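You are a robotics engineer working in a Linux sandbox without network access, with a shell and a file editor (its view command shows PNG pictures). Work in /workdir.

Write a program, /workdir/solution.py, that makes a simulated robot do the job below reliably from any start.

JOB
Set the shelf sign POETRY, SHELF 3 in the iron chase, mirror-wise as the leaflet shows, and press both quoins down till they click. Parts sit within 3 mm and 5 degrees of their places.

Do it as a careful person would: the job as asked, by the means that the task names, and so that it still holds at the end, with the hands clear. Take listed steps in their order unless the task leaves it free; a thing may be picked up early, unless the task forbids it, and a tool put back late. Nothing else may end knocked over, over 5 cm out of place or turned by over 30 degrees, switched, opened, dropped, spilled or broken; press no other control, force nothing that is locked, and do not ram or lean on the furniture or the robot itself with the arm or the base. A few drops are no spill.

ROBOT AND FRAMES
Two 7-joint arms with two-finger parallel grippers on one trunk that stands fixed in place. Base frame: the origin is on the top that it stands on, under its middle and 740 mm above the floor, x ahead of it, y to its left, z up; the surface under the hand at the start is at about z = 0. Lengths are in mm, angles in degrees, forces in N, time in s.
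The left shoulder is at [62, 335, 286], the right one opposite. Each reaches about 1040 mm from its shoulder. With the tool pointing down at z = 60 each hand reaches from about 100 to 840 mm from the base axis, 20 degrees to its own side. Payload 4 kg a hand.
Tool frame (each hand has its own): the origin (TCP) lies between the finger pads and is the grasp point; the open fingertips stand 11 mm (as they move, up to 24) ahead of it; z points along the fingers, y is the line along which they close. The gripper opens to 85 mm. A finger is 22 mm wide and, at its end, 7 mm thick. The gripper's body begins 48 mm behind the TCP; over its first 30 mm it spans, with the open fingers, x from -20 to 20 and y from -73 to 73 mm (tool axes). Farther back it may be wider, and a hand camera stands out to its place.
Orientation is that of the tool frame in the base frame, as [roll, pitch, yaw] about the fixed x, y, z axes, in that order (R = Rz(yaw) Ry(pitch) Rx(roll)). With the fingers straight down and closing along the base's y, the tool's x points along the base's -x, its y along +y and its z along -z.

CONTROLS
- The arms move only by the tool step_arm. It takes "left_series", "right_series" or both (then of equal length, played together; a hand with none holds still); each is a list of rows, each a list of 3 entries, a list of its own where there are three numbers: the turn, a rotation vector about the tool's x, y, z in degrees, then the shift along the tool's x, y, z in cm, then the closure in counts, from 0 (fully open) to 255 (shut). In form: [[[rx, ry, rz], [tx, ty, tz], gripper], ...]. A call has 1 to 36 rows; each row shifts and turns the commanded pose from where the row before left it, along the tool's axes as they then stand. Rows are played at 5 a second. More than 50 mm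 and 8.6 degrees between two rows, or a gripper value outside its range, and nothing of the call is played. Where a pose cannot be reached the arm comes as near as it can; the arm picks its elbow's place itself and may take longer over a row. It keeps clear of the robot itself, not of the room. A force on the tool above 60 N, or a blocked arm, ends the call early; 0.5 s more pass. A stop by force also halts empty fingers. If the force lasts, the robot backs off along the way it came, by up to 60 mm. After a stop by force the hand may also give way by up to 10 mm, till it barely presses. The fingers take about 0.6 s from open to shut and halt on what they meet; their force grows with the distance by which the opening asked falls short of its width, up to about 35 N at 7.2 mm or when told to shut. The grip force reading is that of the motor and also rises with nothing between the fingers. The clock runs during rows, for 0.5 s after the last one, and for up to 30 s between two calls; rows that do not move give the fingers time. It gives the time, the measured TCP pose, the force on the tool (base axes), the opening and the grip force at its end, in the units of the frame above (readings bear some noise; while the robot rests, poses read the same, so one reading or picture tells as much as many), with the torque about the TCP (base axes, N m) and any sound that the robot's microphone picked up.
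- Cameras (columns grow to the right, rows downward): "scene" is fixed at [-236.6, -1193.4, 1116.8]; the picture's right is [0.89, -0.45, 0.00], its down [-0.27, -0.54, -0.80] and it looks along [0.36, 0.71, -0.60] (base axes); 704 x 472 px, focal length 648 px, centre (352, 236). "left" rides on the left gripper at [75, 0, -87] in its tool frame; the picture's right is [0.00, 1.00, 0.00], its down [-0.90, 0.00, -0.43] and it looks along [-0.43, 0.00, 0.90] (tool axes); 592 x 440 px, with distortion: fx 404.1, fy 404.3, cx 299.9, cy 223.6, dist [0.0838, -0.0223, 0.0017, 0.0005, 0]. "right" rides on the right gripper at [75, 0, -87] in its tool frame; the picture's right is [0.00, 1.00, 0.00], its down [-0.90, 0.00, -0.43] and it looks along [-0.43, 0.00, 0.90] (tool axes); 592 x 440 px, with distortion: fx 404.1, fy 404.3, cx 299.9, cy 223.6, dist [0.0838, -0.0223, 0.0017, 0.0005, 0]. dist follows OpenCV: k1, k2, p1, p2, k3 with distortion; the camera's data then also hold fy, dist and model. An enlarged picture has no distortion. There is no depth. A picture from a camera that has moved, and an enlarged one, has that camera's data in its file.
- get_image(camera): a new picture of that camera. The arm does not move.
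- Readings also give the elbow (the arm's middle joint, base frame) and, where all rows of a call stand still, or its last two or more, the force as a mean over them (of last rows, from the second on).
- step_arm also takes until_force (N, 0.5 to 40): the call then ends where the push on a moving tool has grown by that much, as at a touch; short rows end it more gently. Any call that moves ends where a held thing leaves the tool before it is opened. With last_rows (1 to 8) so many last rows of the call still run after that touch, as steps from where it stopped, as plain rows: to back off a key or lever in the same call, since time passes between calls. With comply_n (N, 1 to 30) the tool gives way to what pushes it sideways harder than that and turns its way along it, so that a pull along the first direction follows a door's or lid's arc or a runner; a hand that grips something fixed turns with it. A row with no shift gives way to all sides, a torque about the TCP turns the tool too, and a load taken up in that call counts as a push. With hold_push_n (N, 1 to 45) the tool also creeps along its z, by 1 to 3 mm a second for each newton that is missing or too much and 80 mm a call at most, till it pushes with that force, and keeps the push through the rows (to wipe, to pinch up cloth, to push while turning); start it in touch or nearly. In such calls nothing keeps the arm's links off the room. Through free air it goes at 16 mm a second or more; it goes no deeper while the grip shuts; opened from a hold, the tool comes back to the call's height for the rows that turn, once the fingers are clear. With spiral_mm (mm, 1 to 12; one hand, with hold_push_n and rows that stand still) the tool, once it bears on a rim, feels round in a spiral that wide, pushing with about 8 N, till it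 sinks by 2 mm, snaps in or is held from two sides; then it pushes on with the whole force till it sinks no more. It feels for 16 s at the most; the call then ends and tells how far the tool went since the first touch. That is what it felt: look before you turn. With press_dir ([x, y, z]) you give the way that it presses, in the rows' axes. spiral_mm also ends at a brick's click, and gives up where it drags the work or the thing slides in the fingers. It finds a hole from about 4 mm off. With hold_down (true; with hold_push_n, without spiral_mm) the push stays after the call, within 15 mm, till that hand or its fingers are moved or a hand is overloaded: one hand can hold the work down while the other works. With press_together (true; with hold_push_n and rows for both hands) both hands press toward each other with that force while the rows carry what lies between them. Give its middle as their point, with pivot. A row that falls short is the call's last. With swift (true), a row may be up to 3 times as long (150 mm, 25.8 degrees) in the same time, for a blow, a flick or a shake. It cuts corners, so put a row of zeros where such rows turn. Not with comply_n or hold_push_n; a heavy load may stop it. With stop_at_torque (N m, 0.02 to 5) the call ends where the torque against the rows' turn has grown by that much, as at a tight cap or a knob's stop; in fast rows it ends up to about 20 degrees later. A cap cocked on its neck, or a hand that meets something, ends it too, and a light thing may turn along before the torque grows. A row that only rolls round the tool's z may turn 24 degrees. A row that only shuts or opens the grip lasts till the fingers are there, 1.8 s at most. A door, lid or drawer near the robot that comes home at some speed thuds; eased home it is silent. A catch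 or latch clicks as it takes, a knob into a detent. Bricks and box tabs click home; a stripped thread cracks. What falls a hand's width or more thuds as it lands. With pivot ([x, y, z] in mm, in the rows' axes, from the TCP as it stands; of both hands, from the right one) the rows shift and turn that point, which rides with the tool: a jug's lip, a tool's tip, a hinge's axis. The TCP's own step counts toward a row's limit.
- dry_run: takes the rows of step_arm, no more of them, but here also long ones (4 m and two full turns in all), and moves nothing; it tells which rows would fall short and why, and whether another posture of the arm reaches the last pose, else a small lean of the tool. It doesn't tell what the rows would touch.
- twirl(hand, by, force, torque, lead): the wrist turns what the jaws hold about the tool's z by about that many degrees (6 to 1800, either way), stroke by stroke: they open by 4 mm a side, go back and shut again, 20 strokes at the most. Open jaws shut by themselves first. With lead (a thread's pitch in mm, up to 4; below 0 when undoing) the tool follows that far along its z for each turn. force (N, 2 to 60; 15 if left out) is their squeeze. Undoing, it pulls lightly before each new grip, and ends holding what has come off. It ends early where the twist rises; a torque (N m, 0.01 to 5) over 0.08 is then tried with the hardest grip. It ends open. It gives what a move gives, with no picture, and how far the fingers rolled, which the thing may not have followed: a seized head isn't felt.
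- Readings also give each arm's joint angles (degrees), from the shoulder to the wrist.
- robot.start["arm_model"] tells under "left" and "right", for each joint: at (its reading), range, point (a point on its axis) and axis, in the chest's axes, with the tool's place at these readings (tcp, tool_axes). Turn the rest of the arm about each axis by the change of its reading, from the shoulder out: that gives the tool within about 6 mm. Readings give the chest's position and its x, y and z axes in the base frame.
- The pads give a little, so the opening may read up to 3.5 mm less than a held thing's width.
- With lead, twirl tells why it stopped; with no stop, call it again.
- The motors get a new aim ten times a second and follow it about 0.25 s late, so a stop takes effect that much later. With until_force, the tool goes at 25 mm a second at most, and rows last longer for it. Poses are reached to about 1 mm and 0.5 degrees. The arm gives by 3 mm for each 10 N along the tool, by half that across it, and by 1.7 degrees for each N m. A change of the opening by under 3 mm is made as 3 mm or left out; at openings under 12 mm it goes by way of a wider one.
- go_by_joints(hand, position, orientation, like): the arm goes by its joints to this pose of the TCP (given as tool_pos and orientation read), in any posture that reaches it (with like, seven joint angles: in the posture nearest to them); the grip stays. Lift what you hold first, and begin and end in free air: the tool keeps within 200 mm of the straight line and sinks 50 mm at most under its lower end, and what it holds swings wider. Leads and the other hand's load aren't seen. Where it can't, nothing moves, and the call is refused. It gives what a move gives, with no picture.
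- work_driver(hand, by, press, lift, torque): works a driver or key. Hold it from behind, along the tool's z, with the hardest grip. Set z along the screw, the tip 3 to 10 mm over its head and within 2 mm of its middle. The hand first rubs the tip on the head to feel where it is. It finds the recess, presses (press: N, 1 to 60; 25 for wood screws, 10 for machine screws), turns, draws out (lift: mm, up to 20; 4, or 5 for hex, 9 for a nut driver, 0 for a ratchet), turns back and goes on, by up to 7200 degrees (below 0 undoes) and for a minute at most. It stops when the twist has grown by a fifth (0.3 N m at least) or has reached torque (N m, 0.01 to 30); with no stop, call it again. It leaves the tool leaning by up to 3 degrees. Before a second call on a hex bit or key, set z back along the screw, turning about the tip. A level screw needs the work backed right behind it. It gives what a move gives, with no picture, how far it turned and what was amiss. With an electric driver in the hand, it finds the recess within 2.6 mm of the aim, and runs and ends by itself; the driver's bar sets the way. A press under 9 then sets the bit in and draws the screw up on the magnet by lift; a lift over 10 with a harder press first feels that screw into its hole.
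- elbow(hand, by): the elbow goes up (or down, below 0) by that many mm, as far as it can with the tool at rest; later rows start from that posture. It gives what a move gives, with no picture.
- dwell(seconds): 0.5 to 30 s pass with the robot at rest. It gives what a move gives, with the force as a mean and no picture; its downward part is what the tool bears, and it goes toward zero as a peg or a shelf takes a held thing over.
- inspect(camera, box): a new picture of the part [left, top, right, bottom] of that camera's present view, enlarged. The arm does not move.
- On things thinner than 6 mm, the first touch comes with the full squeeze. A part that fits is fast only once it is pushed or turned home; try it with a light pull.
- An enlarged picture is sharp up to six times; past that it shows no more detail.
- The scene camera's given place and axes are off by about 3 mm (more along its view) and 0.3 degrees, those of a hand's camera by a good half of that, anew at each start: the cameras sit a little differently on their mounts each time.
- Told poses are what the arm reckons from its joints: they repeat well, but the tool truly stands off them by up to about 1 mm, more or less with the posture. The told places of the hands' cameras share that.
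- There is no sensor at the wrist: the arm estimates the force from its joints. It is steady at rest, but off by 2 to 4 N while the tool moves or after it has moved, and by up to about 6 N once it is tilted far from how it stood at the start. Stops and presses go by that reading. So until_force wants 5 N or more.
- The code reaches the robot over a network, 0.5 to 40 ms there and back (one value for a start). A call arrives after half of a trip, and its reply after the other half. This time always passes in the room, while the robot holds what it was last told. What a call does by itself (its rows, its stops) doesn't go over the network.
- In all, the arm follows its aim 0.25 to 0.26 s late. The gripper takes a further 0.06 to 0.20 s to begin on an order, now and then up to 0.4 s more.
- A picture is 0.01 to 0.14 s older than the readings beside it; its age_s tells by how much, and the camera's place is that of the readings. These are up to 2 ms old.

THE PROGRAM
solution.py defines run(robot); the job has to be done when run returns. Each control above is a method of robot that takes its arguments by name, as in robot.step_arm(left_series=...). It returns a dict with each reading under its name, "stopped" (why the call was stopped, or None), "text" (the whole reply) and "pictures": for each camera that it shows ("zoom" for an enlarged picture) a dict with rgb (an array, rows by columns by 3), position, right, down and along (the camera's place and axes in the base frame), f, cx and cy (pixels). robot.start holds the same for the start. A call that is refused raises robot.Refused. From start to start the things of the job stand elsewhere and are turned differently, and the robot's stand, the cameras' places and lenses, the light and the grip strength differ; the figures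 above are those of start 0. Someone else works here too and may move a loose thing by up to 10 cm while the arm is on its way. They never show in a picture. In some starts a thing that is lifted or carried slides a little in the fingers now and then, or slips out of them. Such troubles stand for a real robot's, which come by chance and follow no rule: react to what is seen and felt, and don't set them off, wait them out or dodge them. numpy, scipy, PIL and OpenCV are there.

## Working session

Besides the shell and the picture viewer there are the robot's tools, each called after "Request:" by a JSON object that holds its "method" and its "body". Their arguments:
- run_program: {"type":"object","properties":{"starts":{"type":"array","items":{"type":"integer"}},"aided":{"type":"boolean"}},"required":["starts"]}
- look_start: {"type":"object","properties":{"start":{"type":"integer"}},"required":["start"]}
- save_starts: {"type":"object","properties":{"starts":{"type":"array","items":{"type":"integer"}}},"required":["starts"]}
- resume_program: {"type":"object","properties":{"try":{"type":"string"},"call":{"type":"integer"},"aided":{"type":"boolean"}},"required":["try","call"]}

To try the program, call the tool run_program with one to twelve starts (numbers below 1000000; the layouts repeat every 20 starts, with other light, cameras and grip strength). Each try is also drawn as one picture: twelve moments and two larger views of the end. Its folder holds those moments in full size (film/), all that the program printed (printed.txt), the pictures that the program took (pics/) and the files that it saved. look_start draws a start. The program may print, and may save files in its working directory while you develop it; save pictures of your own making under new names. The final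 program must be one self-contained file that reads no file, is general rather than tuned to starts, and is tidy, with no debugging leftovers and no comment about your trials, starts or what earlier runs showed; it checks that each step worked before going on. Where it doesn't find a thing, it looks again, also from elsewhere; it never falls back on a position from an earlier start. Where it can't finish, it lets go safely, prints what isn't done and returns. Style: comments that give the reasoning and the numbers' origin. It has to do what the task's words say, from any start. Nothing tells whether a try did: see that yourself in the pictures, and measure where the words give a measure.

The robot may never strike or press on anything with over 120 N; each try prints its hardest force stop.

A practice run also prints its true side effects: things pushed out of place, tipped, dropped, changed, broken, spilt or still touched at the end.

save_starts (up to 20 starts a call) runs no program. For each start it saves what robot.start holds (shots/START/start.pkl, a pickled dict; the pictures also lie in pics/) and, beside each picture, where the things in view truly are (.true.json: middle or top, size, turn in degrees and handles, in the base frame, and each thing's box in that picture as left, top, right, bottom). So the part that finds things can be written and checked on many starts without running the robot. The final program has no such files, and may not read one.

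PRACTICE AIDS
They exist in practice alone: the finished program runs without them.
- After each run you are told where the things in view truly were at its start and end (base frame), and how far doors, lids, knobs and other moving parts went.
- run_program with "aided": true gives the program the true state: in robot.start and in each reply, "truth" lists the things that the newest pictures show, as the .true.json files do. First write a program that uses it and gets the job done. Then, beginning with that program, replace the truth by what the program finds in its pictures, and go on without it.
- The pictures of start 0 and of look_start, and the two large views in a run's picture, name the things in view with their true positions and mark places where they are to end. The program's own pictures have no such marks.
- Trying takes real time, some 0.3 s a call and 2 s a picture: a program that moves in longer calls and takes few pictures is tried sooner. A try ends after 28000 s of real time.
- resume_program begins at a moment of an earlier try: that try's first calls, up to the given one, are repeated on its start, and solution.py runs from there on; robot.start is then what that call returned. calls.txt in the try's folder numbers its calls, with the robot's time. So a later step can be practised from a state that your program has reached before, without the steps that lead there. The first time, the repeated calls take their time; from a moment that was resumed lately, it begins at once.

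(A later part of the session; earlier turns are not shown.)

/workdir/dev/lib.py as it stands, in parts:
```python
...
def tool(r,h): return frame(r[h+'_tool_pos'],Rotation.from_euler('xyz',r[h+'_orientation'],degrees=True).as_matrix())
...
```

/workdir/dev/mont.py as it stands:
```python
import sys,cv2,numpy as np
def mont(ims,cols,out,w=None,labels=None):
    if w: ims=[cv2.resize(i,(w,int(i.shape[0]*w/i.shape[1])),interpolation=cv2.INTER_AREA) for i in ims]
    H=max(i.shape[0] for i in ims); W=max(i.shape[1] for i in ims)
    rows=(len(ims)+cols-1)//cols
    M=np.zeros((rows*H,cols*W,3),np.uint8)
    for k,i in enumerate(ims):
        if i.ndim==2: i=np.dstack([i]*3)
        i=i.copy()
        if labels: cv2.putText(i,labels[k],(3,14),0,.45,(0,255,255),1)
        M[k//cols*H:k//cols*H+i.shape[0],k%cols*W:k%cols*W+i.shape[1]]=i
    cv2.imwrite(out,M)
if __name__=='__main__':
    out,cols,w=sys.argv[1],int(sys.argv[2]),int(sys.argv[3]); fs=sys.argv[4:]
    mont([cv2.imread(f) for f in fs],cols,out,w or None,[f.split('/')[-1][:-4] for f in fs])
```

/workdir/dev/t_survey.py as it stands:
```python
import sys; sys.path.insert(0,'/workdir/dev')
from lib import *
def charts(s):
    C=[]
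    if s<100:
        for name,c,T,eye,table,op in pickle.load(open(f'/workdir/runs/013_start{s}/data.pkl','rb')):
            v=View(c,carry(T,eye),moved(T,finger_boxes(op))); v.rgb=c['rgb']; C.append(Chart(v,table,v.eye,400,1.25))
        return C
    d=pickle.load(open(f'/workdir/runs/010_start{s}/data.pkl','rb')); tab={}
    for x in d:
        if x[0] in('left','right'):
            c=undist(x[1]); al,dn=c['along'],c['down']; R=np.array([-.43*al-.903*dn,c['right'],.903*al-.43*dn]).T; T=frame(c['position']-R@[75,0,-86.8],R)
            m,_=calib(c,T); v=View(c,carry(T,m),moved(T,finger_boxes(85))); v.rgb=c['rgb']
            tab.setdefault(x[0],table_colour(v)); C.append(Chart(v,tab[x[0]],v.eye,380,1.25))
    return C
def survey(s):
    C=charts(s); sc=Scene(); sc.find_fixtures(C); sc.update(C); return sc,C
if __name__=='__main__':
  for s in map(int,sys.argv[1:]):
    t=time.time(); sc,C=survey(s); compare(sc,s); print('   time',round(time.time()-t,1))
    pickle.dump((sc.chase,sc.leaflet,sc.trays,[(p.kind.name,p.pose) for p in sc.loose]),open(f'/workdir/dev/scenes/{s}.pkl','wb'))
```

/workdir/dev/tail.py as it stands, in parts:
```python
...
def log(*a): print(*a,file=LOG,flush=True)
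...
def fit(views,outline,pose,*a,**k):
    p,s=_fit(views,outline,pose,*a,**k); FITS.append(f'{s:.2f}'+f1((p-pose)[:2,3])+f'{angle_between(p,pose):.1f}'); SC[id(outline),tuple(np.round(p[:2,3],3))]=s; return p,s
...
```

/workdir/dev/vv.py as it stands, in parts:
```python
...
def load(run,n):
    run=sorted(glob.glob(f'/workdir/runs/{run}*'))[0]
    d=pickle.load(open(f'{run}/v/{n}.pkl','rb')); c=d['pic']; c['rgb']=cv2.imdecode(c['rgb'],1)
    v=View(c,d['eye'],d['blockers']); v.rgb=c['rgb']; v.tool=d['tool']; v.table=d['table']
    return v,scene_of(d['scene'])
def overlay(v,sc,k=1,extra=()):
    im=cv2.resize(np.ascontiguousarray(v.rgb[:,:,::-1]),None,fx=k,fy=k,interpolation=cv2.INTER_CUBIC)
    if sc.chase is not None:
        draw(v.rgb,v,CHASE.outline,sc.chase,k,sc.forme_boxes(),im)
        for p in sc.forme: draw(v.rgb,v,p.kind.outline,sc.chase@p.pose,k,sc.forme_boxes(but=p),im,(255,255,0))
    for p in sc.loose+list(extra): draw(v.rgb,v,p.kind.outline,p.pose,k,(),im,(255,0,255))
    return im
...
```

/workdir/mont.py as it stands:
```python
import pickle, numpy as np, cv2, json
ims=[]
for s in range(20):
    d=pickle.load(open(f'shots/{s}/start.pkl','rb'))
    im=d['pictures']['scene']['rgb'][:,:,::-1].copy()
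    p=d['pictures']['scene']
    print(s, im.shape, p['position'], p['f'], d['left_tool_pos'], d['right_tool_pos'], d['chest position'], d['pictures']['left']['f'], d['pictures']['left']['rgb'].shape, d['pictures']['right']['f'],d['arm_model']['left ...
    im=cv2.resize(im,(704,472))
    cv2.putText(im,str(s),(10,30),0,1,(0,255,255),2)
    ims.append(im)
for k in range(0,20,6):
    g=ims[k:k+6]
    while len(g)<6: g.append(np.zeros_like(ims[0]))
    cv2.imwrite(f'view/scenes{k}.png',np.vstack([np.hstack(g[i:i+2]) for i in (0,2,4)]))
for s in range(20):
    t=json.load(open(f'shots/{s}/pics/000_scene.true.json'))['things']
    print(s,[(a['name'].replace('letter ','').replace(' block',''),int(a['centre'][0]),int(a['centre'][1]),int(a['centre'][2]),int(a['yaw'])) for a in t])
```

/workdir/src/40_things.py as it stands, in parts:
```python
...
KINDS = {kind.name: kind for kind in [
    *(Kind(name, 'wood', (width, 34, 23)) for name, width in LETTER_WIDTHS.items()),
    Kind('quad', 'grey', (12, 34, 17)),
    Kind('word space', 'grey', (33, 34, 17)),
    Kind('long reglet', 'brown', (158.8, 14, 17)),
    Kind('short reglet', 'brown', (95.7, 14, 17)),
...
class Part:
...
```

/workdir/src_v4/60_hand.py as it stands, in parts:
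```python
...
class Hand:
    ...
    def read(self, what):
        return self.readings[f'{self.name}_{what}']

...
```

```bash
cd /workdir/dev && (python3 t_survey.py 100 101 102 103 104 105 106 107 108 109 110 111 2>&1 | grep -v time | cut -c1-150 > /tmp/a.txt & python3 t_survey.py 2 6 7 8 12 13 14 15 16 17 18 19 2>&1 | grep -v time | cut -c1-150 > /tmp/b.txt; wait); cat /tmp/a.txt /tmp/b.txt; (python3 t_plan.py 100 101 102 103 104 105 > /tmp/a.txt & python3 t_plan.py 2 6 7 8 12 13 > /tmp/b.txt; wait); cat /tmp/a.txt /tmp/b.txt | cut -c1-330
```

```text
100 missing {} extra [] trays 2 leaf ([570.0, 113.0], -0.9) err [1.63 0.9 ] [2.77 2.64] ['NO CHASE']
101 missing {} extra [('something', [382.0, 67.0]), ('something', [612.0, -237.0])] trays 2 leaf ([560.0, -14.0], 0.7) err [1.74 0.82] [2.72 1.72] ['N
102 missing {'quad': 1} extra [('something', [644.0, 377.0])] trays 2 leaf ([566.0, 89.0], 1.9) err [1.1  0.84] [2.14 3.25] ['NO CHASE', 'MISS quad [6
103 missing {} extra [('something', [359.0, -69.0])] trays 2 leaf ([575.0, 48.0], 0.1) err [2.25 1.29] [3.42 2.89] ['NO CHASE', 'H [-2.  -2.6 -0.5] 0'
104 missing {} extra [('something', [367.0, 75.0])] trays 2 leaf ([574.0, -21.0], -0.4) err [1.78 1.47] [3.48 6.87] ['NO CHASE', 'quad [ 0.6 -1.5 -0.5
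105 missing {} extra [] trays 2 leaf ([560.0, -77.0], -1.2) err [1.05 0.65] [1.77 2.11] ['NO CHASE']
106 missing {'T': 1} extra [] trays 2 leaf ([519.0, 41.0], -0.4) err [1.21 0.88] [1.89 2.44] ['NO CHASE', 'MISS T [44.0, -113.0, 12.0]']
107 missing {'T': 1} extra [] trays 2 leaf ([517.0, 87.0], -0.4) err [1.85 0.97] [2.56 2.57] ['NO CHASE', 'MISS T [54.0, 108.0, 12.0]']
108 missing {'long reglet': 1, 'quad': 1} extra [('short reglet', [273.0, -304.0]), ('short reglet', [543.0, -112.0]), ('something', [638.0, -347.0])]
109 missing {} extra [] trays 2 leaf ([572.0, 30.0], -0.0) err [0.86 0.95] [1.45 2.45] ['NO CHASE', 'word space [-1.4 -0.2 -0.5] 89']
110 missing {} extra [] trays 2 leaf ([569.0, -41.0], 1.0) err [1.96 0.84] [3.21 2.51] ['NO CHASE', 'word space [-3.2 -0.1 -0.5] 0']
111 missing {} extra [] trays 2 leaf ([574.0, -19.0], 0.2) err [1.11 0.96] [2.53 2.37] ['NO CHASE', 'H [ 0.9  2.4 -0.5] 178']
2 missing {} extra [] trays 2 leaf ([569.0, 89.0], 2.2) err [2.36 0.84] [4.11 3.81] ['chase [1.6 0.4] -0.2', 'P [-3.7 -0.7 -0.5] 1', 'O [-3.   0.7 -0.
6 missing {} extra [] trays 2 leaf ([519.0, 43.0], -0.3) err [1.24 1.35] [1.97 3.56] ['chase [ 0. -0.] -0.3']
7 missing {} extra [] trays 2 leaf ([517.0, 87.0], -0.6) err [1.78 0.82] [3.38 2.28] ['chase [0.4 0. ] -0.0', 'P [-0.1  3.4 -0.5] 1', 'O [-1.9  2.7 -0
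8 missing {'long reglet': 1, 'quad': 1} extra [('something', [636.0, -350.0])] trays 2 leaf ([572.0, -71.0], -0.1) err [1.76 0.96] [3.22 2.89] ['chase
12 missing {} extra [] trays 2 leaf ([572.0, -20.0], 0.1) err [1.39 1.62] [2.25 6.09] ['chase [-1.   0.7] -0.3', 'word space [-1.   2.  -0.5] 6']
13 missing {} extra [] trays 2 leaf ([567.0, -22.0], 1.6) err [1.43 1.02] [2.41 3.25] ['chase [0.5 1.2] -0.4']
14 missing {} extra [] trays 2 leaf ([526.0, 60.0], 0.5) err [1.42 1.1 ] [2.63 2.44] ['chase [-1.   0.3] -0.3']
15 missing {} extra [] trays 2 leaf ([571.0, -80.0], 1.8) err [1.38 0.96] [2.75 3.44] ['chase [-0.5  0.1] 0.1']
16 missing {} extra [] trays 2 leaf ([569.0, 84.0], 0.1) err [1.96 1.11] [2.77 4.36] ['chase [-0.2 -1.1] -0.0']
17 missing {} extra [] trays 2 leaf ([515.0, 4.0], 0.4) err [1.69 1.39] [10.61  4.36] ['chase [ 0.7 -0.2] -0.1', 'L [ 5.8  8.9 -0.5] 176']
18 missing {} extra [] trays 2 leaf ([524.0, -21.0], -0.1) err [1.88 1.2 ] [2.94 6.71] ['chase [ 0.8 -1.3] -0.1', 'quad [ 1.3 -0.  -0.5] 7']
19 missing {} extra [] trays 2 leaf ([568.0, 93.0], -1.4) err [1.35 0.66] [3.05 3.04] ['chase [ 0.5 -1.2] -0.4', 'E [ 2.7  1.3 -0.5] 0', 'word space [
2 quad:l/1 P:l/1 O:r/1 E:r/1 T:l/1 R:r/1 Y:r/1 quad:l12/3 long:l/1 S:r/4 H:l/4 E:l12/7 L:l/4 F:l/4 word:r/7 3:r/4 long:l/7 shor:r/7 blue:[l-30>60]r/3 red :[r-30>60]l/3 1s
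6 quad:l/1 P:r/1 O:r/1 E:l/1 T:l/1 R:l/1 Y:r/1 quad:r/1 long:l/1 S:r-24/8 H:l/4 E:r/4 L:r/4 F:r/4 word:[l-15>-15]r/7 3:l/4 long:l/7 shor:l/7 blue:[l-30>60]r/3 red :[l0>0][l-30>60]l/3 3s
7 quad:l/1 P:r/1 O:r/1 E:l/1 T:r/1 R:l/1 Y:r/1 quad:r/1 long:l/1 S:l/4 H:[r45>45]r/4 E:l-12/6 L:l/4 F:l-24/8 word:r/7 3:r/4 long:l/7 shor:l/7 blue:[l-36>54]r/3 red :[l0>-0][r-36>54]l/3 1s
8 quad:l/1 P:l/1 O:r12/7 E:r/1 T:r/1 R:r/1 Y:[l0>0]l/1 quad:? long:r/1 S:r-12/6 H:r/4 E:l/4 L:l/4 F:r/4 word:l/7 3:l/4 long:? shor:l/7 blue:[l-30>60]l/3 red :[r0>0][l-30>60]r/3 1s
12 quad:l/1 P:r/1 O:r/1 E:l/1 T:r/1 R:r/1 Y:r/1 quad:r/1 long:r/1 S:r/4 H:r12/7 E:r/4 L:l/4 F:r/4 word:l/7 3:l/4 long:r/7 shor:l/7 blue:[r-30>60]l/3 red :[l-30>60]l/3 1s
13 quad:r/1 P:r/1 O:l/1 E:l/1 T:l/1 R:r/1 Y:r-12/1 quad:l-12/3 long:l/1 S:l/4 H:r/4 E:l/4 L:r/4 F:[l15>15]r/4 word:r/7 3:r/4 long:l/7 shor:l/7 blue:[l-30>60][r-30>60]l-24/8 red :[r-30>60]r/3 1sTraceback (most recent call last):
  File "/workdir/dev/t_plan.py", line 20, in <module>
    m=pl.plan(p,slot)
  File "/workdir/src/70_plan.py", line 233, in plan
    for move, aim in itertools.islice(self.picks(part, grips, obstacles, gap), 24):
                     ~~~~~~~~~~~~~~~~^^^^^^^^^^^^^^^^^^^^^^^^^^^^^^^^^^^^^^^^^^^^^
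  File "/workdir/src/70_plan.py", line 180, in picks
    for (price, pick, aim), hand in itertools.product(grips, self.hands):
                                    ~~~~~~~~~~~~~~~~~^^^^^^^^^^^^^^^^^^^
  File "/workdir/src/70_plan.py", line 114, in setting_grips
    yield price, pose @ grip, self.scene.chase @ slot.release @ grip
                              ~~~~~~~~~~~~~~~~~^~~~~~~~~~~~~~
ValueError: matmul: Input operand 0 does not have enough dimensions (has 0, gufunc core with signature (n?,k),(k,m?)->(n?,m?) requires 1)
```

```bash
cd /workdir/dev && sed 's#/workdir/src/#/workdir/src_v4/#' lib.py > /tmp/lib.py && sed "s#sys.path.insert(0,'/workdir/dev')#sys.path[:0]=['/tmp','/workdir/dev']#" t_survey.py > /tmp/ts.py && python3 /tmp/ts.py 100 105 | cut -c1-170
```

```text
100 missing {} extra [] trays 2 leaf ([570.0, 113.0], -0.9) err [1.63 0.9 ] [2.77 2.64] ['NO CHASE']
   time 12.6
105 missing {} extra [] trays 2 leaf ([560.0, -77.0], -1.2) err [1.05 0.65] [1.77 2.11] ['NO CHASE']
   time 12.3
```

Request:
{"method": "run_program", "body": {"starts": [0,23,25,28]}}

```text
start 0: the program ran to its end; ended at 1405 s after 1020 calls; force stops 0; side effects: none; picture: runs/023_start0/film.png
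truly, at the start (base frame, mm): iron chase middle [365.0, 130.0, 8.0], turned -90.0 degrees; narrow quad middle [153.0, 169.0, 9.0], turned 36.0 degrees; letter p block middle [201.0, -149.0, 12.0], turned -122.0 degrees; letter o block middle [149.0, 113.0, 12.0], turned 93.0 degrees; letter e block middle [616.0, 404.0, 12.0], turned 86.0 degrees; letter t block middle [249.0, 217.0, 12.0], turned -47.0 degrees; letter r block middle [391.0, -201.0, 18.0], turned 149.0 degrees; letter y block middle [472.0, -232.0, 18.0], turned 132.0 degrees; narrow quad middle [347.0, -337.0, 9.0], turned 157.0 degrees; long reglet middle [487.0, 105.0, 9.0], turned -94.0 degrees; letter s block middle [592.0, -138.0, 12.0], turned -76.0 degrees; letter h block middle [534.0, 329.0, 12.0], turned -173.0 degrees; letter e block middle [276.0, 362.0, 12.0], turned 168.0 degrees; letter l block middle [201.0, 279.0, 12.0], turned -17.0 degrees; letter f block middle [348.0, 597.0, 12.0], turned -57.0 degrees; word space block middle [485.0, 238.0, 9.0], turned -165.0 degrees
truly, at the end (base frame, mm): iron chase middle [365.0, 130.0, 8.0], turned -90.0 degrees; narrow quad middle [404.0, 188.0, 13.0], turned 90.0 degrees; letter p block middle [404.0, 58.0, 16.0], turned -90.0 degrees; letter o block middle [404.0, 81.0, 16.0], turned 90.0 degrees; letter e block middle [404.0, 104.0, 16.0], turned -90.0 degrees; letter t block middle [404.0, 124.0, 16.0], turned -90.0 degrees; letter r block middle [404.0, 147.0, 16.0], turned -90.0 degrees; letter y block middle [404.0, 170.0, 16.0], turned -90.0 degrees; narrow quad middle [404.0, 41.0, 13.0], turned -90.0 degrees; long reglet middle [380.0, 115.0, 13.0], turned -90.0 degrees; letter s block middle [356.0, 47.0, 16.0],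 turned -90.0 degrees; letter h block middle [356.0, 71.0, 16.0], turned -90.0 degrees; letter e block middle [356.0, 93.0, 16.0], turned -90.0 degrees; letter l block middle [356.0, 112.0, 16.0], turned -90.0 degrees; letter f block middle [356.0, 131.0, 16.0], turned -90.0 degrees; word space block middle [356.0, 157.0, 13.0], turned 90.0 degrees
the left hand stopped: stopped in row 13 (left hand): the held thing left the tool; the commanded pose is now the measured one; looking again
the left hand stopped: stopped in row 6 (left hand): the held thing left the tool; the commanded pose is now the measured one; looking again
the right hand stopped: stopped in row 11 (right hand): the held thing left the tool; the commanded pose is now the measured one; looking again
the Y is not where it was; looking again
the right hand stopped: stopped in row 3 (right hand): the held thing left the tool; the commanded pose is now the measured one; looking again
the right hand stopped: stopped in row 7 (right hand): the held thing left the tool; the commanded pose is now the measured one; looking again
the right hand stopped: stopped in row 11 (right hand): the held thing left the tool; the commanded pose is now the measured one; looking again
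the red quoin has slid in the fingers; looking again
the red quoin has slid in the fingers; looking again
the red quoin has slid in the fingers; looking again
the red quoin has slid in the fingers; looking again
the red quoin has slid in the fingers; looking again

start 23: the program ran to its end; ended at 663 s after 726 calls; force stops 0; side effects: none; picture: runs/023_start23/film.png
truly, at the start (base frame, mm): iron chase middle [365.0, 30.0, 8.0], turned -90.0 degrees; narrow quad middle [202.0, 152.0, 9.0], turned 30.0 degrees; letter p block middle [171.0, -219.0, 12.0], turned -82.0 degrees; letter o block middle [517.0, -426.0, 12.0], turned -168.0 degrees; letter e block middle [309.0, 331.0, 12.0], turned 55.0 degrees; letter t block middle [257.0, -321.0, 12.0], turned -112.0 degrees; letter r block middle [475.0, -311.0, 18.0], turned 136.0 degrees; letter y block middle [488.0, -154.0, 18.0], turned 167.0 degrees; narrow quad middle [410.0, -171.0, 15.0], turned 96.0 degrees; long reglet middle [472.0, 78.0, 9.0], turned -90.0 degrees; letter s block middle [472.0, -73.0, 12.0], turned 146.0 degrees; letter h block middle [544.0, 345.0, 12.0], turned 103.0 degrees; letter e block middle [459.0, 325.0, 18.0], turned -74.0 degrees; letter l block middle [406.0, 365.0, 18.0], turned -104.0 degrees; letter f block middle [332.0, 167.0, 12.0], turned 118.0 degrees; word space block middle [260.0, 262.0, 9.0], turned -155.0 degrees
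truly, at the end (base frame, mm): iron chase middle [365.0, 30.0, 8.0], turned -90.0 degrees; narrow quad middle [404.0, 89.0, 13.0], turned 90.0 degrees; letter p block middle [404.0, -42.0, 16.0], turned -90.0 degrees; letter o block middle [404.0, -19.0, 16.0], turned -90.0 degrees; letter e block middle [404.0, 4.0, 16.0], turned -90.0 degrees; letter t block middle [404.0, 24.0, 16.0], turned -90.0 degrees; letter r block middle [404.0, 47.0, 16.0], turned -90.0 degrees; letter y block middle [404.0, 71.0, 16.0], turned -90.0 degrees; narrow quad middle [404.0, -59.0, 13.0], turned 90.0 degrees; long reglet middle [380.0, 15.0, 13.0], turned -90.0 degrees; letter s block middle [356.0, -53.0, 16.0], turned -90.0 degrees; letter h block middle [356.0, -29.0, 16.0], turned -90.0 degrees; letter e block middle [356.0, -7.0, 16.0], turned -90.0 degrees; letter l block middle [356.0, 12.0, 16.0], turned -90.0 degrees; letter f block middle [356.0, 31.0, 16.0], turned -90.0 degrees; word space block middle [356.0, 57.0, 13.0], turned -90.0 degrees
Giving up: there is no headway.
Not done: the short reglet is not set.
Not done: the blue quoin is not set.
Not done: the red quoin is not set.
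Not done: the blue quoin has not clicked.
Not done: the red quoin has not clicked.

start 25: the program ran to its end; ended at 546 s after 391 calls; force stops 0; side effects: none; picture: runs/023_start25/film.png
truly, at the start (base frame, mm): iron chase middle [340.0, -82.0, 8.0], turned -100.0 degrees; narrow quad middle [156.0, -22.0, 9.0], turned 5.0 degrees; letter p block middle [468.0, -189.0, 12.0], turned 77.0 degrees; letter o block middle [523.0, -218.0, 12.0], turned -17.0 degrees; letter e block middle [98.0, -41.0, 12.0], turned 150.0 degrees; letter t block middle [390.0, -328.0, 18.0], turned -60.0 degrees; letter r block middle [234.0, -470.0, 12.0], turned 139.0 degrees; letter y block middle [623.0, -341.0, 12.0], turned 25.0 degrees; narrow quad middle [271.0, -291.0, 9.0], turned 54.0 degrees; long reglet middle [465.0, -55.0, 9.0], turned -82.0 degrees; letter s block middle [525.0, -329.0, 12.0], turned 84.0 degrees; letter h block middle [318.0, 380.0, 12.0], turned 37.0 degrees; letter e block middle [242.0, 92.0, 12.0], turned 38.0 degrees; letter l block middle [337.0, 272.0, 12.0], turned -172.0 degrees; letter f block middle [453.0, 164.0, 18.0], turned 105.0 degrees; word space block middle [296.0, 109.0, 9.0], turned 6.0 degrees
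truly, at the end (base frame, mm): iron chase middle [340.0, -82.0, 8.0], turned -100.0 degrees; narrow quad middle [156.0, -22.0, 9.0], turned 5.0 degrees; letter p block middle [365.0, -160.0, 16.0], turned -100.0 degrees; letter o block middle [370.0, -137.0, 16.0], turned -100.0 degrees; letter e block middle [98.0, -41.0, 12.0], turned 150.0 degrees; letter t block middle [377.0, -94.0, 16.0], turned -100.0 degrees; letter r block middle [236.0, -475.0, 12.0], turned 143.0 degrees; letter y block middle [623.0, -341.0, 12.0], turned 25.0 degrees; narrow quad middle [363.0, -176.0, 13.0], turned 80.0 degrees; long reglet middle [465.0, -55.0, 9.0], turned -82.0 degrees; letter s block middle [525.0, -329.0, 12.0], turned 84.0 degrees; letter h block middle [318.0, 380.0, 12.0], turned 37.0 degrees; letter e block middle [373.0, -115.0, 16.0], turned -100.0 degrees; letter l block middle [337.0, 272.0, 12.0], turned -172.0 degrees; letter f block middle [453.0, 164.0, 18.0], turned 105.0 degrees; word space block middle [296.0, 109.0, 9.0], turned 6.0 degrees
the R has slid in the fingers; looking again
the R has slid in the fingers; looking again
the R has slid in the fingers; looking again
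the R has slid in the fingers; looking again
the R has slid in the fingers; looking again
the R has slid in the fingers; looking again
the R has slid in the fingers; looking again
the R has slid in the fingers; looking again
the R has slid in the fingers; looking again
the R has slid in the fingers; looking again
Giving up: there is no headway.
Not done: the R is not set.
Not done: the Y is not set.
Not done: the quad is not set.
Not done: the long reglet is not set.
Not done: the S is not set.
Not done: the H is not set.
Not done: the E is not set.
Not done: the L is not set.
Not done: the F is not set.
Not done: the word space is not set.
Not done: the 3 is not set.
Not done: the long reglet is not set.
Not done: the short reglet is not set.
Not done: the blue quoin is not set.
Not done: the red quoin is not set.
Not done: the blue quoin has not clicked.
Not done: the red quoin has not clicked.

start 28: the program ran to its end; ended at 923 s after 942 calls; force stops 0; side effects: none; picture: runs/023_start28/film.png
truly, at the start (base frame, mm): iron chase middle [379.0, -48.0, 8.0], turned -88.0 degrees; narrow quad middle [406.0, 256.0, 15.0], turned -28.0 degrees; letter p block middle [271.0, -62.0, 12.0], turned -129.0 degrees; letter o block middle [537.0, -297.0, 12.0], turned -4.0 degrees; letter e block middle [527.0, 37.0, 12.0], turned -54.0 degrees; letter t block middle [355.0, -363.0, 18.0], turned -137.0 degrees; letter r block middle [569.0, -387.0, 12.0], turned -101.0 degrees; letter y block middle [175.0, -295.0, 12.0], turned 92.0 degrees; narrow quad middle [634.0, -345.0, 9.0], turned 169.0 degrees; long reglet middle [489.0, -88.0, 9.0], turned -86.0 degrees; letter s block middle [262.0, -471.0, 12.0], turned -161.0 degrees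; letter h block middle [204.0, 136.0, 12.0], turned -132.0 degrees; letter e block middle [540.0, 320.0, 12.0], turned 174.0 degrees; letter l block middle [336.0, 384.0, 12.0], turned -130.0 degrees; letter f block middle [218.0, 193.0, 12.0], turned -163.0 degrees; word space block middle [256.0, 22.0, 9.0], turned -133.0 degrees
truly, at the end (base frame, mm): iron chase middle [379.0, -48.0, 8.0], turned -88.0 degrees; narrow quad middle [420.0, -136.0, 13.0], turned -88.0 degrees; letter p block middle [420.0, -119.0, 16.0], turned -88.0 degrees; letter o block middle [419.0, -96.0, 16.0], turned 92.0 degrees; letter e block middle [418.0, -74.0, 16.0], turned -88.0 degrees; letter t block middle [418.0, -53.0, 16.0], turned -88.0 degrees; letter r block middle [417.0, -30.0, 16.0], turned -88.0 degrees; letter y block middle [416.0, -7.0, 16.0], turned -88.0 degrees; narrow quad middle [416.0, 11.0, 13.0], turned 92.0 degrees; long reglet middle [394.0, -63.0, 13.0], turned -88.0 degrees; letter s block middle [372.0, -132.0, 16.0], turned -88.0 degrees; letter h block middle [371.0, -108.0, 16.0], turned -88.0 degrees; letter e block middle [371.0, -85.0, 16.0], turned -88.0 degrees; letter l block middle [370.0, -66.0, 16.0], turned -88.0 degrees; letter f block middle [369.0, -48.0, 16.0], turned -88.0 degrees; word space block middle [369.0, -22.0, 13.0], turned -88.0 degrees
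the long reglet has slid in the fingers; looking again
the long reglet has slid in the fingers; looking again
the long reglet has slid in the fingers; looking again
the long reglet has slid in the fingers; looking again
the short reglet has slid in the fingers; looking again
Giving up: there is no headway.
Not done: the red quoin is not set.
Not done: the blue quoin has not clicked.
Not done: the red quoin has not clicked.
```

```bash
cd /workdir/runs && tail -n 12 023_start23/log.txt | cut -c1-200; echo; grep -A14 "== 5" 023_start25/log.txt | cut -c1-200; echo; tail -n 8 023_start28/log.txt | cut -c1-200; echo; grep -h hold1 023_start*/log.txt | awk '{print $NF}' | sort -n | tr '\n' ' '
```

```text
 exam v161 short reglet (211.2 78.6 8.5)h39.8 -> ['short reglet(211.3 78.6 8.5)h39.8'] gone []
 exam v163 short reglet (211.3 78.6 8.5)h39.8 -> ['short reglet(211.2 78.3 8.5)h39.9'] gone []
 exam v165 short reglet (211.2 78.3 8.5)h39.9 -> ['short reglet(211.5 78.7 8.5)h39.9'] gone []
 exam v167 short reglet (211.5 78.7 8.5)h39.9 -> ['short reglet(211.2 78.5 8.5)h39.8'] gone []
 exam v169 short reglet (211.2 78.5 8.5)h39.8 -> ['short reglet(211.6 78.4 8.5)h39.8'] gone []
 exam v171 short reglet (211.6 78.4 8.5)h39.8 -> ['short reglet(211.5 78.4 8.5)h39.8'] gone []
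 exam v173 short reglet (211.5 78.4 8.5)h39.8 -> ['short reglet(211.4 78.6 8.5)h39.8'] gone []
 exam v175 short reglet (211.4 78.6 8.5)h39.8 -> ['short reglet(211.9 78.8 8.5)h39.8'] gone []
 exam v177 short reglet (211.9 78.8 8.5)h39.8 -> ['short reglet(211.2 78.4 8.5)h40.0'] gone []
 exam v179 short reglet (211.2 78.4 8.5)h40.0 -> ['short reglet(211.5 78.7 8.5)h39.9'] gone []
 exam v181 short reglet (211.5 78.7 8.5)h39.9 -> ['short reglet(211.2 78.5 8.5)h39.9'] gone []
== END call 724 t 653.0 real 681 locked 0

== 5 R call 139 t 182.0 real 176
 exam v35 R (234.8 -471.2 11.5)h137.2 -> ['R(233.5 -470.0 11.5)h139.0*'] gone []
 pick #151 v37 right (238.7 -474.5 37.5)(-40.7 -12.0) -> (382.5 -65.2 42.7)(80.1 -12.0) slot op 34.0 w34.0 fit 0.74(0.4 -0.4)0.4
   hold0 R v37 0.63 d (-0.4 -0.5) -0.8 stray 0.9
   hold1 R v38 0.45 d (0.5 -1.2) -0.6 stray 1.5
  !! put_in_chase #154 v38 Mishap the R has slid in the fingers
 BACK #154
 REVIEW #161
   chase v39 0.78(-0.4 -0.6)0.1
   forme qu(0.7 -0.3 1.3).90 P(0.0 -0.4 1.1).80 O(0.2 -0.2 1.8).76 E(0.4 -0.1 0.9).76 T(0.7 -0.1 1.4).78
 exam v40 R (233.6 -469.9 11.5)h139.2 -> ['R(233.2 -469.4 11.5)h139.1*'] gone []
 pick #176 v42 right (238.5 -474.2 37.5)(-40.8 -12.0) -> (382.0 -65.7 42.7)(80.2 -12.0) slot op 34.0 w34.0 fit 0.73(0.6 -0.7)0.0
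   hold0 R v42 0.62 d (-0.2 -0.9) -1.0 stray 1.1
   hold1 R v43 0.43 d (0.7 2.4) 9.7 stray 4.9
  !! put_in_chase #179 v43 Mishap the R has slid in the fingers

 exam v207 red quoin (190.6 1.7 10.4)h-38.7 -> ['red quoin(190.5 1.4 10.4)h-38.6'] gone []
 exam v209 red quoin (190.5 1.4 10.4)h-38.6 -> ['red quoin(190.4 1.7 10.4)h-38.6'] gone []
 exam v211 red quoin (190.4 1.7 10.4)h-38.6 -> ['red quoin(190.7 1.3 10.4)h-38.6'] gone []
 exam v213 red quoin (190.7 1.3 10.4)h-38.6 -> ['red quoin(190.4 1.3 10.4)h-38.6'] gone []
 exam v215 red quoin (190.4 1.3 10.4)h-38.6 -> ['red quoin(190.3 1.4 10.4)h-38.7'] gone []
 exam v217 red quoin (190.3 1.4 10.4)h-38.7 -> ['red quoin(190.3 1.4 10.4)h-38.7'] gone []
 exam v219 red quoin (190.3 1.4 10.4)h-38.7 -> ['red quoin(190.4 1.1 10.4)h-38.6'] gone []
== END call 940 t 911.5 real 901 locked 0

0.0 0.3 0.3 0.3 0.4 0.4 0.4 0.5 0.5 0.5 0.6 0.6 0.6 0.6 0.6 0.7 0.7 0.8 0.8 0.9 0.9 0.9 1.0 1.0 1.0 1.0 1.1 1.1 1.1 1.1 1.2 1.2 1.2 1.3 1.3 1.3 1.3 1.3 1.4 1.4 1.4 1.4 1.4 1.5 1.5 1.5 1.5 1.5 1.6 1.6 1.7 1.7 1.9 1.9 2.0 2.1 2.1 2.2 2.2 2.4 2.4 2.8 3.0 3.0 3.0 3.4 3.4 3.8 3.8 4.3 4.9 4.9 5.4 6.1 6.8 7.3 9.0 9.2 9.5 9.9 10.0 
```

```bash
cd /workdir/runs && grep -h -B1 -A0 "!! put_in" 023_start{0,28}/log.txt | grep hold | cut -c1-200; grep -E "HUNT|left the|PUSH|PRESS|snap|amiss|END" 023_start0/log.txt | cut -c1-210
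```

```text
   hold1 red q v195 0.88 d (1.3 2.1) -11.8 stray 10.0
   hold1 red q v201 0.88 d (1.7 1.9) -11.9 stray 9.9
   hold1 red q v207 0.88 d (1.9 1.4) -11.8 stray 9.5
   hold1 red q v213 0.88 d (2.8 0.9) -11.9 stray 9.2
   hold1 red q v219 0.88 d (2.4 0.8) -11.7 stray 9.0
   hold1 long  v101 0.87 d (-0.8 -2.7) 2.4 stray 6.1
   hold1 long  v106 0.88 d (-0.6 -1.6) 1.9 stray 4.3
   hold1 long  v111 0.86 d (-1.9 -2.3) 2.9 stray 6.8
   hold1 long  v116 0.87 d (-0.0 -3.4) 2.8 stray 7.3
   hold1 short v129 0.86 d (1.0 -2.6) 3.1 stray 5.4
   #111 t162.3 STOP left stopped in row 13 (left hand): the held thing left the tool  [375.5, 250.5, 85.6] [-0.5, 0.8, -0.3] 0.0
  !! carry_over #111 v27 Mishap the left hand stopped: stopped in row 13 (left hand): the held thing left the tool; the commanded pose is now the measured one
 HUNT #112 v28-32 E (370.4 245.6 0.0) -> (339.2 258.6 9.8)h-16.9up(-0.5 -0.9 -0.0) 0.72(0.0 0.0)0.0
   #140 t216.1 STOP left stopped in row 6 (left hand): the held thing left the tool  [256.0, 151.5, 83.4] [-0.6, 0.0, -1.4] 0.0
  !! carry_over #140 v34 Mishap the left hand stopped: stopped in row 6 (left hand): the held thing left the tool; the commanded pose is now the measured one
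 HUNT #141 v35-39 E (250.8 150.1 0.0) -> (271.3 173.4 11.5)h157.0 0.64(0.0 0.0)0.2
   #257 t374.1 STOP right stopped in row 11 (right hand): the held thing left the tool  [479.7, -3.7, 87.8] [-2.4, -0.7, -0.8] 0.0
  !! carry_over #257 v60 Mishap the right hand stopped: stopped in row 11 (right hand): the held thing left the tool; the commanded pose is now the measured one
 HUNT #258 v61-65 Y (478.6 -4.4 0.0) -> (467.4 -53.6 17.5)h-166.2up(0.0 0.0 -1.0) 0.76(0.0 0.0)1.5
 HUNT #279 v67-71 Y (467.4 -53.6 0.0) -> (405.2 -62.2 17.5)h-162.2up(0.0 -0.0 -1.0) 0.78(0.0 0.0)0.6
 HUNT #316 v75-79 Y (280.1 -179.1 0.0) -> (281.1 -179.2 17.0)h-84.2up(1.0 0.1 -0.0) 0.76(0.0 0.0)0.2
 PUSH #416 long reglet (0.0 16.1)
   #439 t668.5 STOP right stopped in row 3 (right hand): the held thing left the tool  [507.0, -173.6, 82.5] [-0.8, 0.1, 0.5] 0.0
  !! carry_over #439 v101 Mishap the right hand stopped: stopped in row 3 (right hand): the held thing left the tool; the commanded pose is now the measured one
 HUNT #440 v102-106 S (507.0 -173.8 0.0) -> (560.2 -204.7 11.2)h-62.5up(-0.4 0.9 -0.0) 0.72(0.0 0.0)0.4
   #490 t757.2 STOP right stopped in row 7 (right hand): the held thing left the tool  [443.3, -273.3, 84.5] [-2.5, -0.7, 0.4] 0.0
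  !! carry_over #490 v112 Mishap the right hand stopped: stopped in row 7 (right hand): the held thing left the tool; the commanded pose is now the measured one
 HUNT #491 v113-117 S (443.1 -271.9 0.0) -> (435.7 -278.6 11.5)h99.1 0.69(0.0 0.0)1.7
   #541 t844.8 STOP right stopped in row 11 (right hand): the held thing left the tool  [443.3, -148.7, 86.1] [-0.2, -0.4, -1.0] 0.0
  !! carry_over #541 v123 Mishap the right hand stopped: stopped in row 11 (right hand): the held thing left the tool; the commanded pose is now the measured one
 HUNT #542 v124-128 S (442.2 -150.3 0.0) -> (445.8 -182.8 17.5)h-143.1 0.75(0.0 0.0)0.7
 PRESS #1004 blue quoin
   #1011 t1390.0 STOP left  {'heard': 'snap'} [373.1, 216.6, 49.3] [-6.3, 2.3, 31.6] 0.0
 PRESS #1012 red quoin
   #1017 t1397.0 STOP left stopped in row 1 (left hand): touch {'heard': 'snap'} [316.9, 115.1, 50.1] [-0.9, 0.2, 0.9] 0.0
== END call 1018 t 1398.1 real 1187 locked 2
```

```bash
cd /workdir && grep -A32 "== 19" runs/023_start0/log.txt | grep -E "pick|hold|exam" | cut -c1-170; grep -E "hold" runs/023_start28/log.txt | grep -E "long|short" | head -12; grep -A6 "== 17" runs/023_start23/log.txt | cut -c1-200; cd dev; python3 - <<'EOF'
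from vv import *
ims=[];labs=[]
for run,n in (('023_start23',160),('023_start28',206),('023_start0',194),('023_start0',195),('023_start25',42),('023_start25',43)):
    v,sc=load(run,n); d=pickle.load(open(f'/workdir/runs/{run}/v/{n}.pkl','rb')); ex=[]
    if d['held']: ex=[Part(KINDS[d['held'][0]],v.tool@d['held'][1])]
    sc.chase=None; ims.append(overlay(v,sc,extra=ex)); labs.append(f'{run} {n}')
mont(ims,3,'/workdir/view/a.png',labels=labs)
EOF
```

```text
 exam v188 red quoin (240.8 57.3 7.5)h157.3up(0.4 0.9 0.0) -> ['red quoin(240.6 58.4 7.5)h156.0up(-0.4 -0.9 -0.0)*'] gone []
 pick #838 v190 left (237.1 50.0 20.7)(246.4 -30.0) -> (213.4 48.6 20.2)(59.9 60.0) spot op 72.0 w71.6 fit 0.88(-0.1 -0.5)0.4
   hold0 red q v190 0.82 d (-1.1 1.9) -0.1 stray 2.2
 exam v192 red quoin (220.3 60.6 10.4)h-30.1 -> ['red quoin(220.9 60.4 10.4)h-30.0*'] gone []
 pick #859 v194 left (221.0 60.1 39.5)(-30.0 0.0) -> (318.3 114.8 46.7)(-90.0 0.0) slot op 14.0 w15.0 fit 0.85(0.1 -0.3)0.0
   hold0 red q v194 0.84 d (-2.2 3.3) -3.0 stray 5.9
   hold1 red q v195 0.88 d (1.3 2.1) -11.8 stray 10.0
 exam v198 red quoin (221.0 60.4 10.4)h-30.0 -> ['red quoin(220.5 59.2 10.4)h-30.2*'] gone []
 pick #886 v200 left (221.4 59.6 39.5)(-30.1 0.0) -> (317.8 113.9 46.7)(270.0 0.0) slot op 14.0 w15.0 fit 0.85(0.9 0.5)0.0
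   hold0 red q v200 0.84 d (-2.0 3.2) -2.8 stray 5.6
   hold1 red q v201 0.88 d (1.7 1.9) -11.9 stray 9.9
 exam v204 red quoin (220.3 59.6 10.4)h-30.3 -> ['red quoin(220.0 58.7 10.4)h-30.3*'] gone []
 pick #913 v206 left (220.8 59.1 39.5)(-30.3 0.0) -> (317.9 114.3 46.7)(-89.9 0.0) slot op 14.0 w15.0 fit 0.85(0.7 0.4)0.0
   hold0 red q v206 0.84 d (-2.6 3.6) -3.1 stray 6.4
   hold1 red q v207 0.88 d (1.9 1.4) -11.8 stray 9.5
 exam v210 red quoin (220.5 59.0 10.4)h-30.4 -> ['red quoin(220.1 59.2 10.4)h-30.4*'] gone []
 pick #940 v212 left (220.7 59.1 39.5)(-30.4 0.0) -> (318.2 114.1 46.7)(-89.9 0.0) slot op 14.0 w15.0 fit 0.85(0.6 -0.1)0.0
   hold0 long  v58 0.86 d (-0.0 1.9) -0.2 stray 2.2
   hold1 long  v59 0.89 d (0.0 -0.0) -0.0 stray 0.0
   hold0 long  v100 0.87 d (-1.8 1.7) -0.1 stray 2.6
   hold1 long  v101 0.87 d (-0.8 -2.7) 2.4 stray 6.1
   hold0 long  v105 0.88 d (-1.8 1.0) -0.1 stray 2.2
   hold1 long  v106 0.88 d (-0.6 -1.6) 1.9 stray 4.3
   hold0 long  v110 0.84 d (-2.6 2.4) -0.1 stray 3.6
   hold1 long  v111 0.86 d (-1.9 -2.3) 2.9 stray 6.8
   hold0 long  v115 0.80 d (-1.5 3.1) -1.9 stray 6.0
   hold1 long  v116 0.87 d (-0.0 -3.4) 2.8 stray 7.3
   hold0 long  v120 0.85 d (-2.4 2.6) 0.1 stray 3.7
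   hold0 long  v123 0.74 d (-1.0 -2.0) -3.0 stray 6.4
== 17 short reglet call 444 t 503.9 real 511
 exam v103 short reglet (212.8 77.8 8.5)h40.0 -> ['short reglet(211.8 78.2 8.5)h39.7'] gone []
 exam v105 short reglet (211.8 78.2 8.5)h39.7 -> ['short reglet(211.4 78.3 8.5)h39.8'] gone []
 exam v107 short reglet (211.4 78.3 8.5)h39.8 -> ['short reglet(211.6 78.8 8.5)h39.8'] gone []
 exam v109 short reglet (211.6 78.8 8.5)h39.8 -> ['short reglet(211.9 78.8 8.5)h39.8'] gone []
 exam v111 short reglet (211.9 78.8 8.5)h39.8 -> ['short reglet(211.4 78.5 8.5)h39.9'] gone []
 exam v113 short reglet (211.4 78.5 8.5)h39.9 -> ['short reglet(211.6 78.6 8.5)h39.8'] gone []
```

View /workdir/view/a.png

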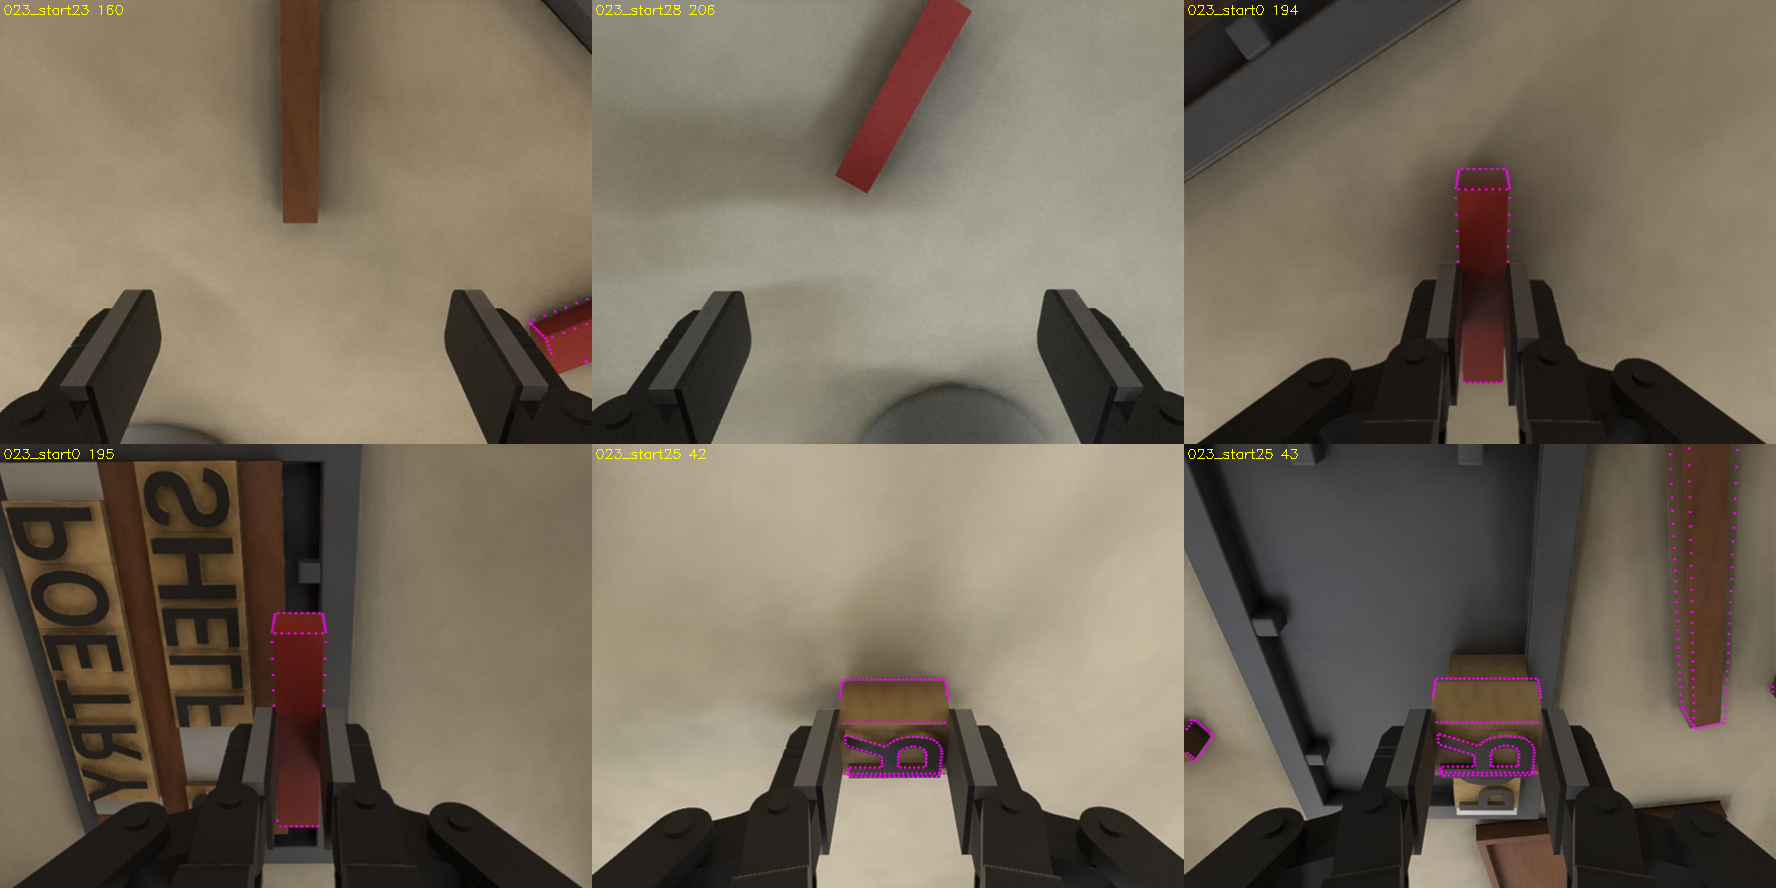

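```bash
cd /workdir && grep -E "pick|hold1|left the tool " runs/023_start0/log.txt | sed -E 's/ pick #[0-9]+ v[0-9]+ (left|right) \([^)]*\)\(([^)]*)\) -> \([^)]*\)\(([^)]*)\) (slot|spot) op ([0-9.]+) (w[0-9.]+).*/\n\4 \1 \6 op \5/; s/ +hold1//; s/.*STOP.*row ([0-9]+).*/ SLIP row \1/' | tr '\n' '~' | sed 's/~~/\n/g; s/~/ |/g' | head -44; grep -n "t1397\|t139" runs/023_start0/calls.txt | head -3; sed -n '1013,1021p' runs/023_start0/calls.txt | cut -c1-260
```

```text
 |slot right w34.0 op 34.1 | quad v13 0.77 d (0.1 1.9) 1.3 stray 2.0
slot left w34.0 op 34.1 | P v18 0.76 d (0.5 -0.9) 0.6 stray 1.2
slot right w34.0 op 34.1 | O v23 0.76 d (0.3 -0.6) 0.2 stray 0.7
slot left w34.0 op 34.1 | SLIP row 13
spot left w34.0 op 34.1 | SLIP row 6
spot right w34.0 op 34.1
slot left w34.0 op 34.1 | E v46 0.77 d (1.0 2.4) -0.7 stray 2.8
slot right w34.0 op 34.1 | T v51 0.70 d (-0.2 -0.0) -0.7 stray 0.4
slot right w34.0 op 34.1 | R v56 0.58 d (0.4 -1.1) 0.5 stray 1.3
slot right w34.0 op 34.1 | SLIP row 11 |  !! pick_up #278 v66 Mishap the Y is not where it was
spot right w24.1 op 23.1
spot right w24.1 op 23.9
slot left w34.0 op 34.1 | Y v85 0.72 d (0.3 -0.3) 0.2 stray 0.5
slot right w34.0 op 34.1 | quad v90 0.84 d (0.6 1.1) 0.6 stray 1.4
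slot right w14.0 op 14.0 | long  v95 0.89 d (-0.1 0.9) -0.3 stray 1.3
slot right w34.0 op 34.1 | SLIP row 3
spot right w34.0 op 34.1
slot right w34.0 op 34.1 | SLIP row 7
spot right w34.0 op 34.1
slot right w34.0 op 34.1 | SLIP row 11
spot left w22.4 op 22.4
slot left w34.0 op 34.1 | S v135 0.78 d (0.9 -0.6) -0.1 stray 1.1
slot left w34.0 op 34.1 | H v140 0.76 d (-0.5 -0.2) -0.3 stray 0.6
slot right w34.0 op 34.1 | E v145 0.64 d (0.4 -0.6) 0.1 stray 0.8
slot right w34.0 op 34.1 | L v150 0.81 d (1.0 -1.1) 0.4 stray 1.6
slot left w34.0 op 34.1 | F v155 0.76 d (0.4 1.3) 0.5 stray 1.5
slot left w34.0 op 34.1 | word  v160 0.82 d (-0.0 0.4) -0.8 stray 0.7
slot right w34.0 op 34.1 | 3 v165 0.70 d (-0.3 -0.9) -0.1 stray 1.0
slot left w14.0 op 14.0 | long  v170 0.85 d (0.0 0.4) -0.6 stray 1.2
slot left w14.0 op 14.0 | short v175 0.86 d (-0.1 0.9) -0.4 stray 1.2
spot left w43.7 op 43.9
slot left w15.0 op 14.0 | blue  v185 0.84 d (0.6 -0.6) 0.7 stray 1.0
spot left w71.6 op 72.0
slot left w15.0 op 14.0 | red q v195 0.88 d (1.3 2.1) -11.8 stray 10.0
slot left w15.0 op 14.0 | red q v201 0.88 d (1.7 1.9) -11.9 stray 9.9
slot left w15.0 op 14.0 | red q v207 0.88 d (1.9 1.4) -11.8 stray 9.5
slot left w15.0 op 14.0 | red q v213 0.88 d (2.8 0.9) -11.9 stray 9.2
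slot left w15.0 op 14.0 | red q v219 0.88 d (2.4 0.8) -11.7 stray 9.0
slot left w15.0 op 14.0 | red q v225 0.84 d (1.4 -2.1) 0.7 stray 3.0 |1013 1391.0 s dry_run
1014 1394.6 s step_arm
1015 1394.6 s inspect
1016 1395.4 s step_arm
1017 1397.0 s step_arm
1018 1398.1 s step_arm
1019 1399.9 s step_arm
1020 1405.2 s go_by_joints
```

```bash
cd /workdir/dev && cat > t_hold.py <<'EOF'
from vv import *
import re
def pairs(runs):
    for run in runs:
        for rd in sorted(glob.glob(f'/workdir/runs/{run}*')):
            L=re.findall(r'hold([01]) .*? v(\d+)',open(rd+'/log.txt').read())
            for (a,n),(b,m) in zip(L,L[1:]):
                if a=='0' and b=='1':
                    r=rd.split('/')[-1]+'/'; d=pickle.load(open(f'{rd}/v/{n}.pkl','rb'))['held']
                    yield r[:-1],int(n),KINDS[d[0]],d[1],load(r,n)[0],load(r,m)[0]
def one(v,k,h,mm):
    T=v.tool; sight=(T@h)[:3,3]-v.eye; ax=np.cross(T[:3,1],sight); ax/=np.linalg.norm(ax)
    p,s=fit([v],k.outline,T@h,[(False,ax,mm)]); return np.linalg.inv(T)@p,s,(p-T@h)[:3,3]@ax
if __name__=='__main__':
  out=[]
  for r,n,k,h,v0,v1 in pairs(sys.argv[1:]):
    h0,s0,d0=one(v0,k,h,2); h1,s1,d1=one(v1,k,h0,6)
    out.append(f'{r[9:]}:{n} {k.name[:4]} {d0:.1f} {s0:.2f} | {d1:.1f} {s1:.2f}'+(' <<' if abs(d1)>.6 else ''))
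  for i in range(0,len(out),4): print('   '.join(f'{o:36}' for o in out[i:i+4]))
EOF
python3 t_hold.py 023
```

```text
Traceback (most recent call last):
  File "/workdir/dev/t_hold.py", line 16, in <module>
    for r,n,k,h,v0,v1 in pairs(sys.argv[1:]):
                         ~~~~~^^^^^^^^^^^^^^
  File "/workdir/dev/t_hold.py", line 10, in pairs
    yield r[:-1],int(n),KINDS[d[0]],d[1],load(r,n)[0],load(r,m)[0]
                                         ~~~~^^^^^
  File "/workdir/dev/vv.py", line 9, in load
    d=pickle.load(open(f'{run}/v/{n}.pkl','rb')); c=d['pic']; c['rgb']=cv2.imdecode(c['rgb'],1)
                  ~~~~^^^^^^^^^^^^^^^^^^^^^^^^^
NotADirectoryError: [Errno 20] Not a directory: '/workdir/runs/023_start0/calls.txt/v/12.pkl'
```

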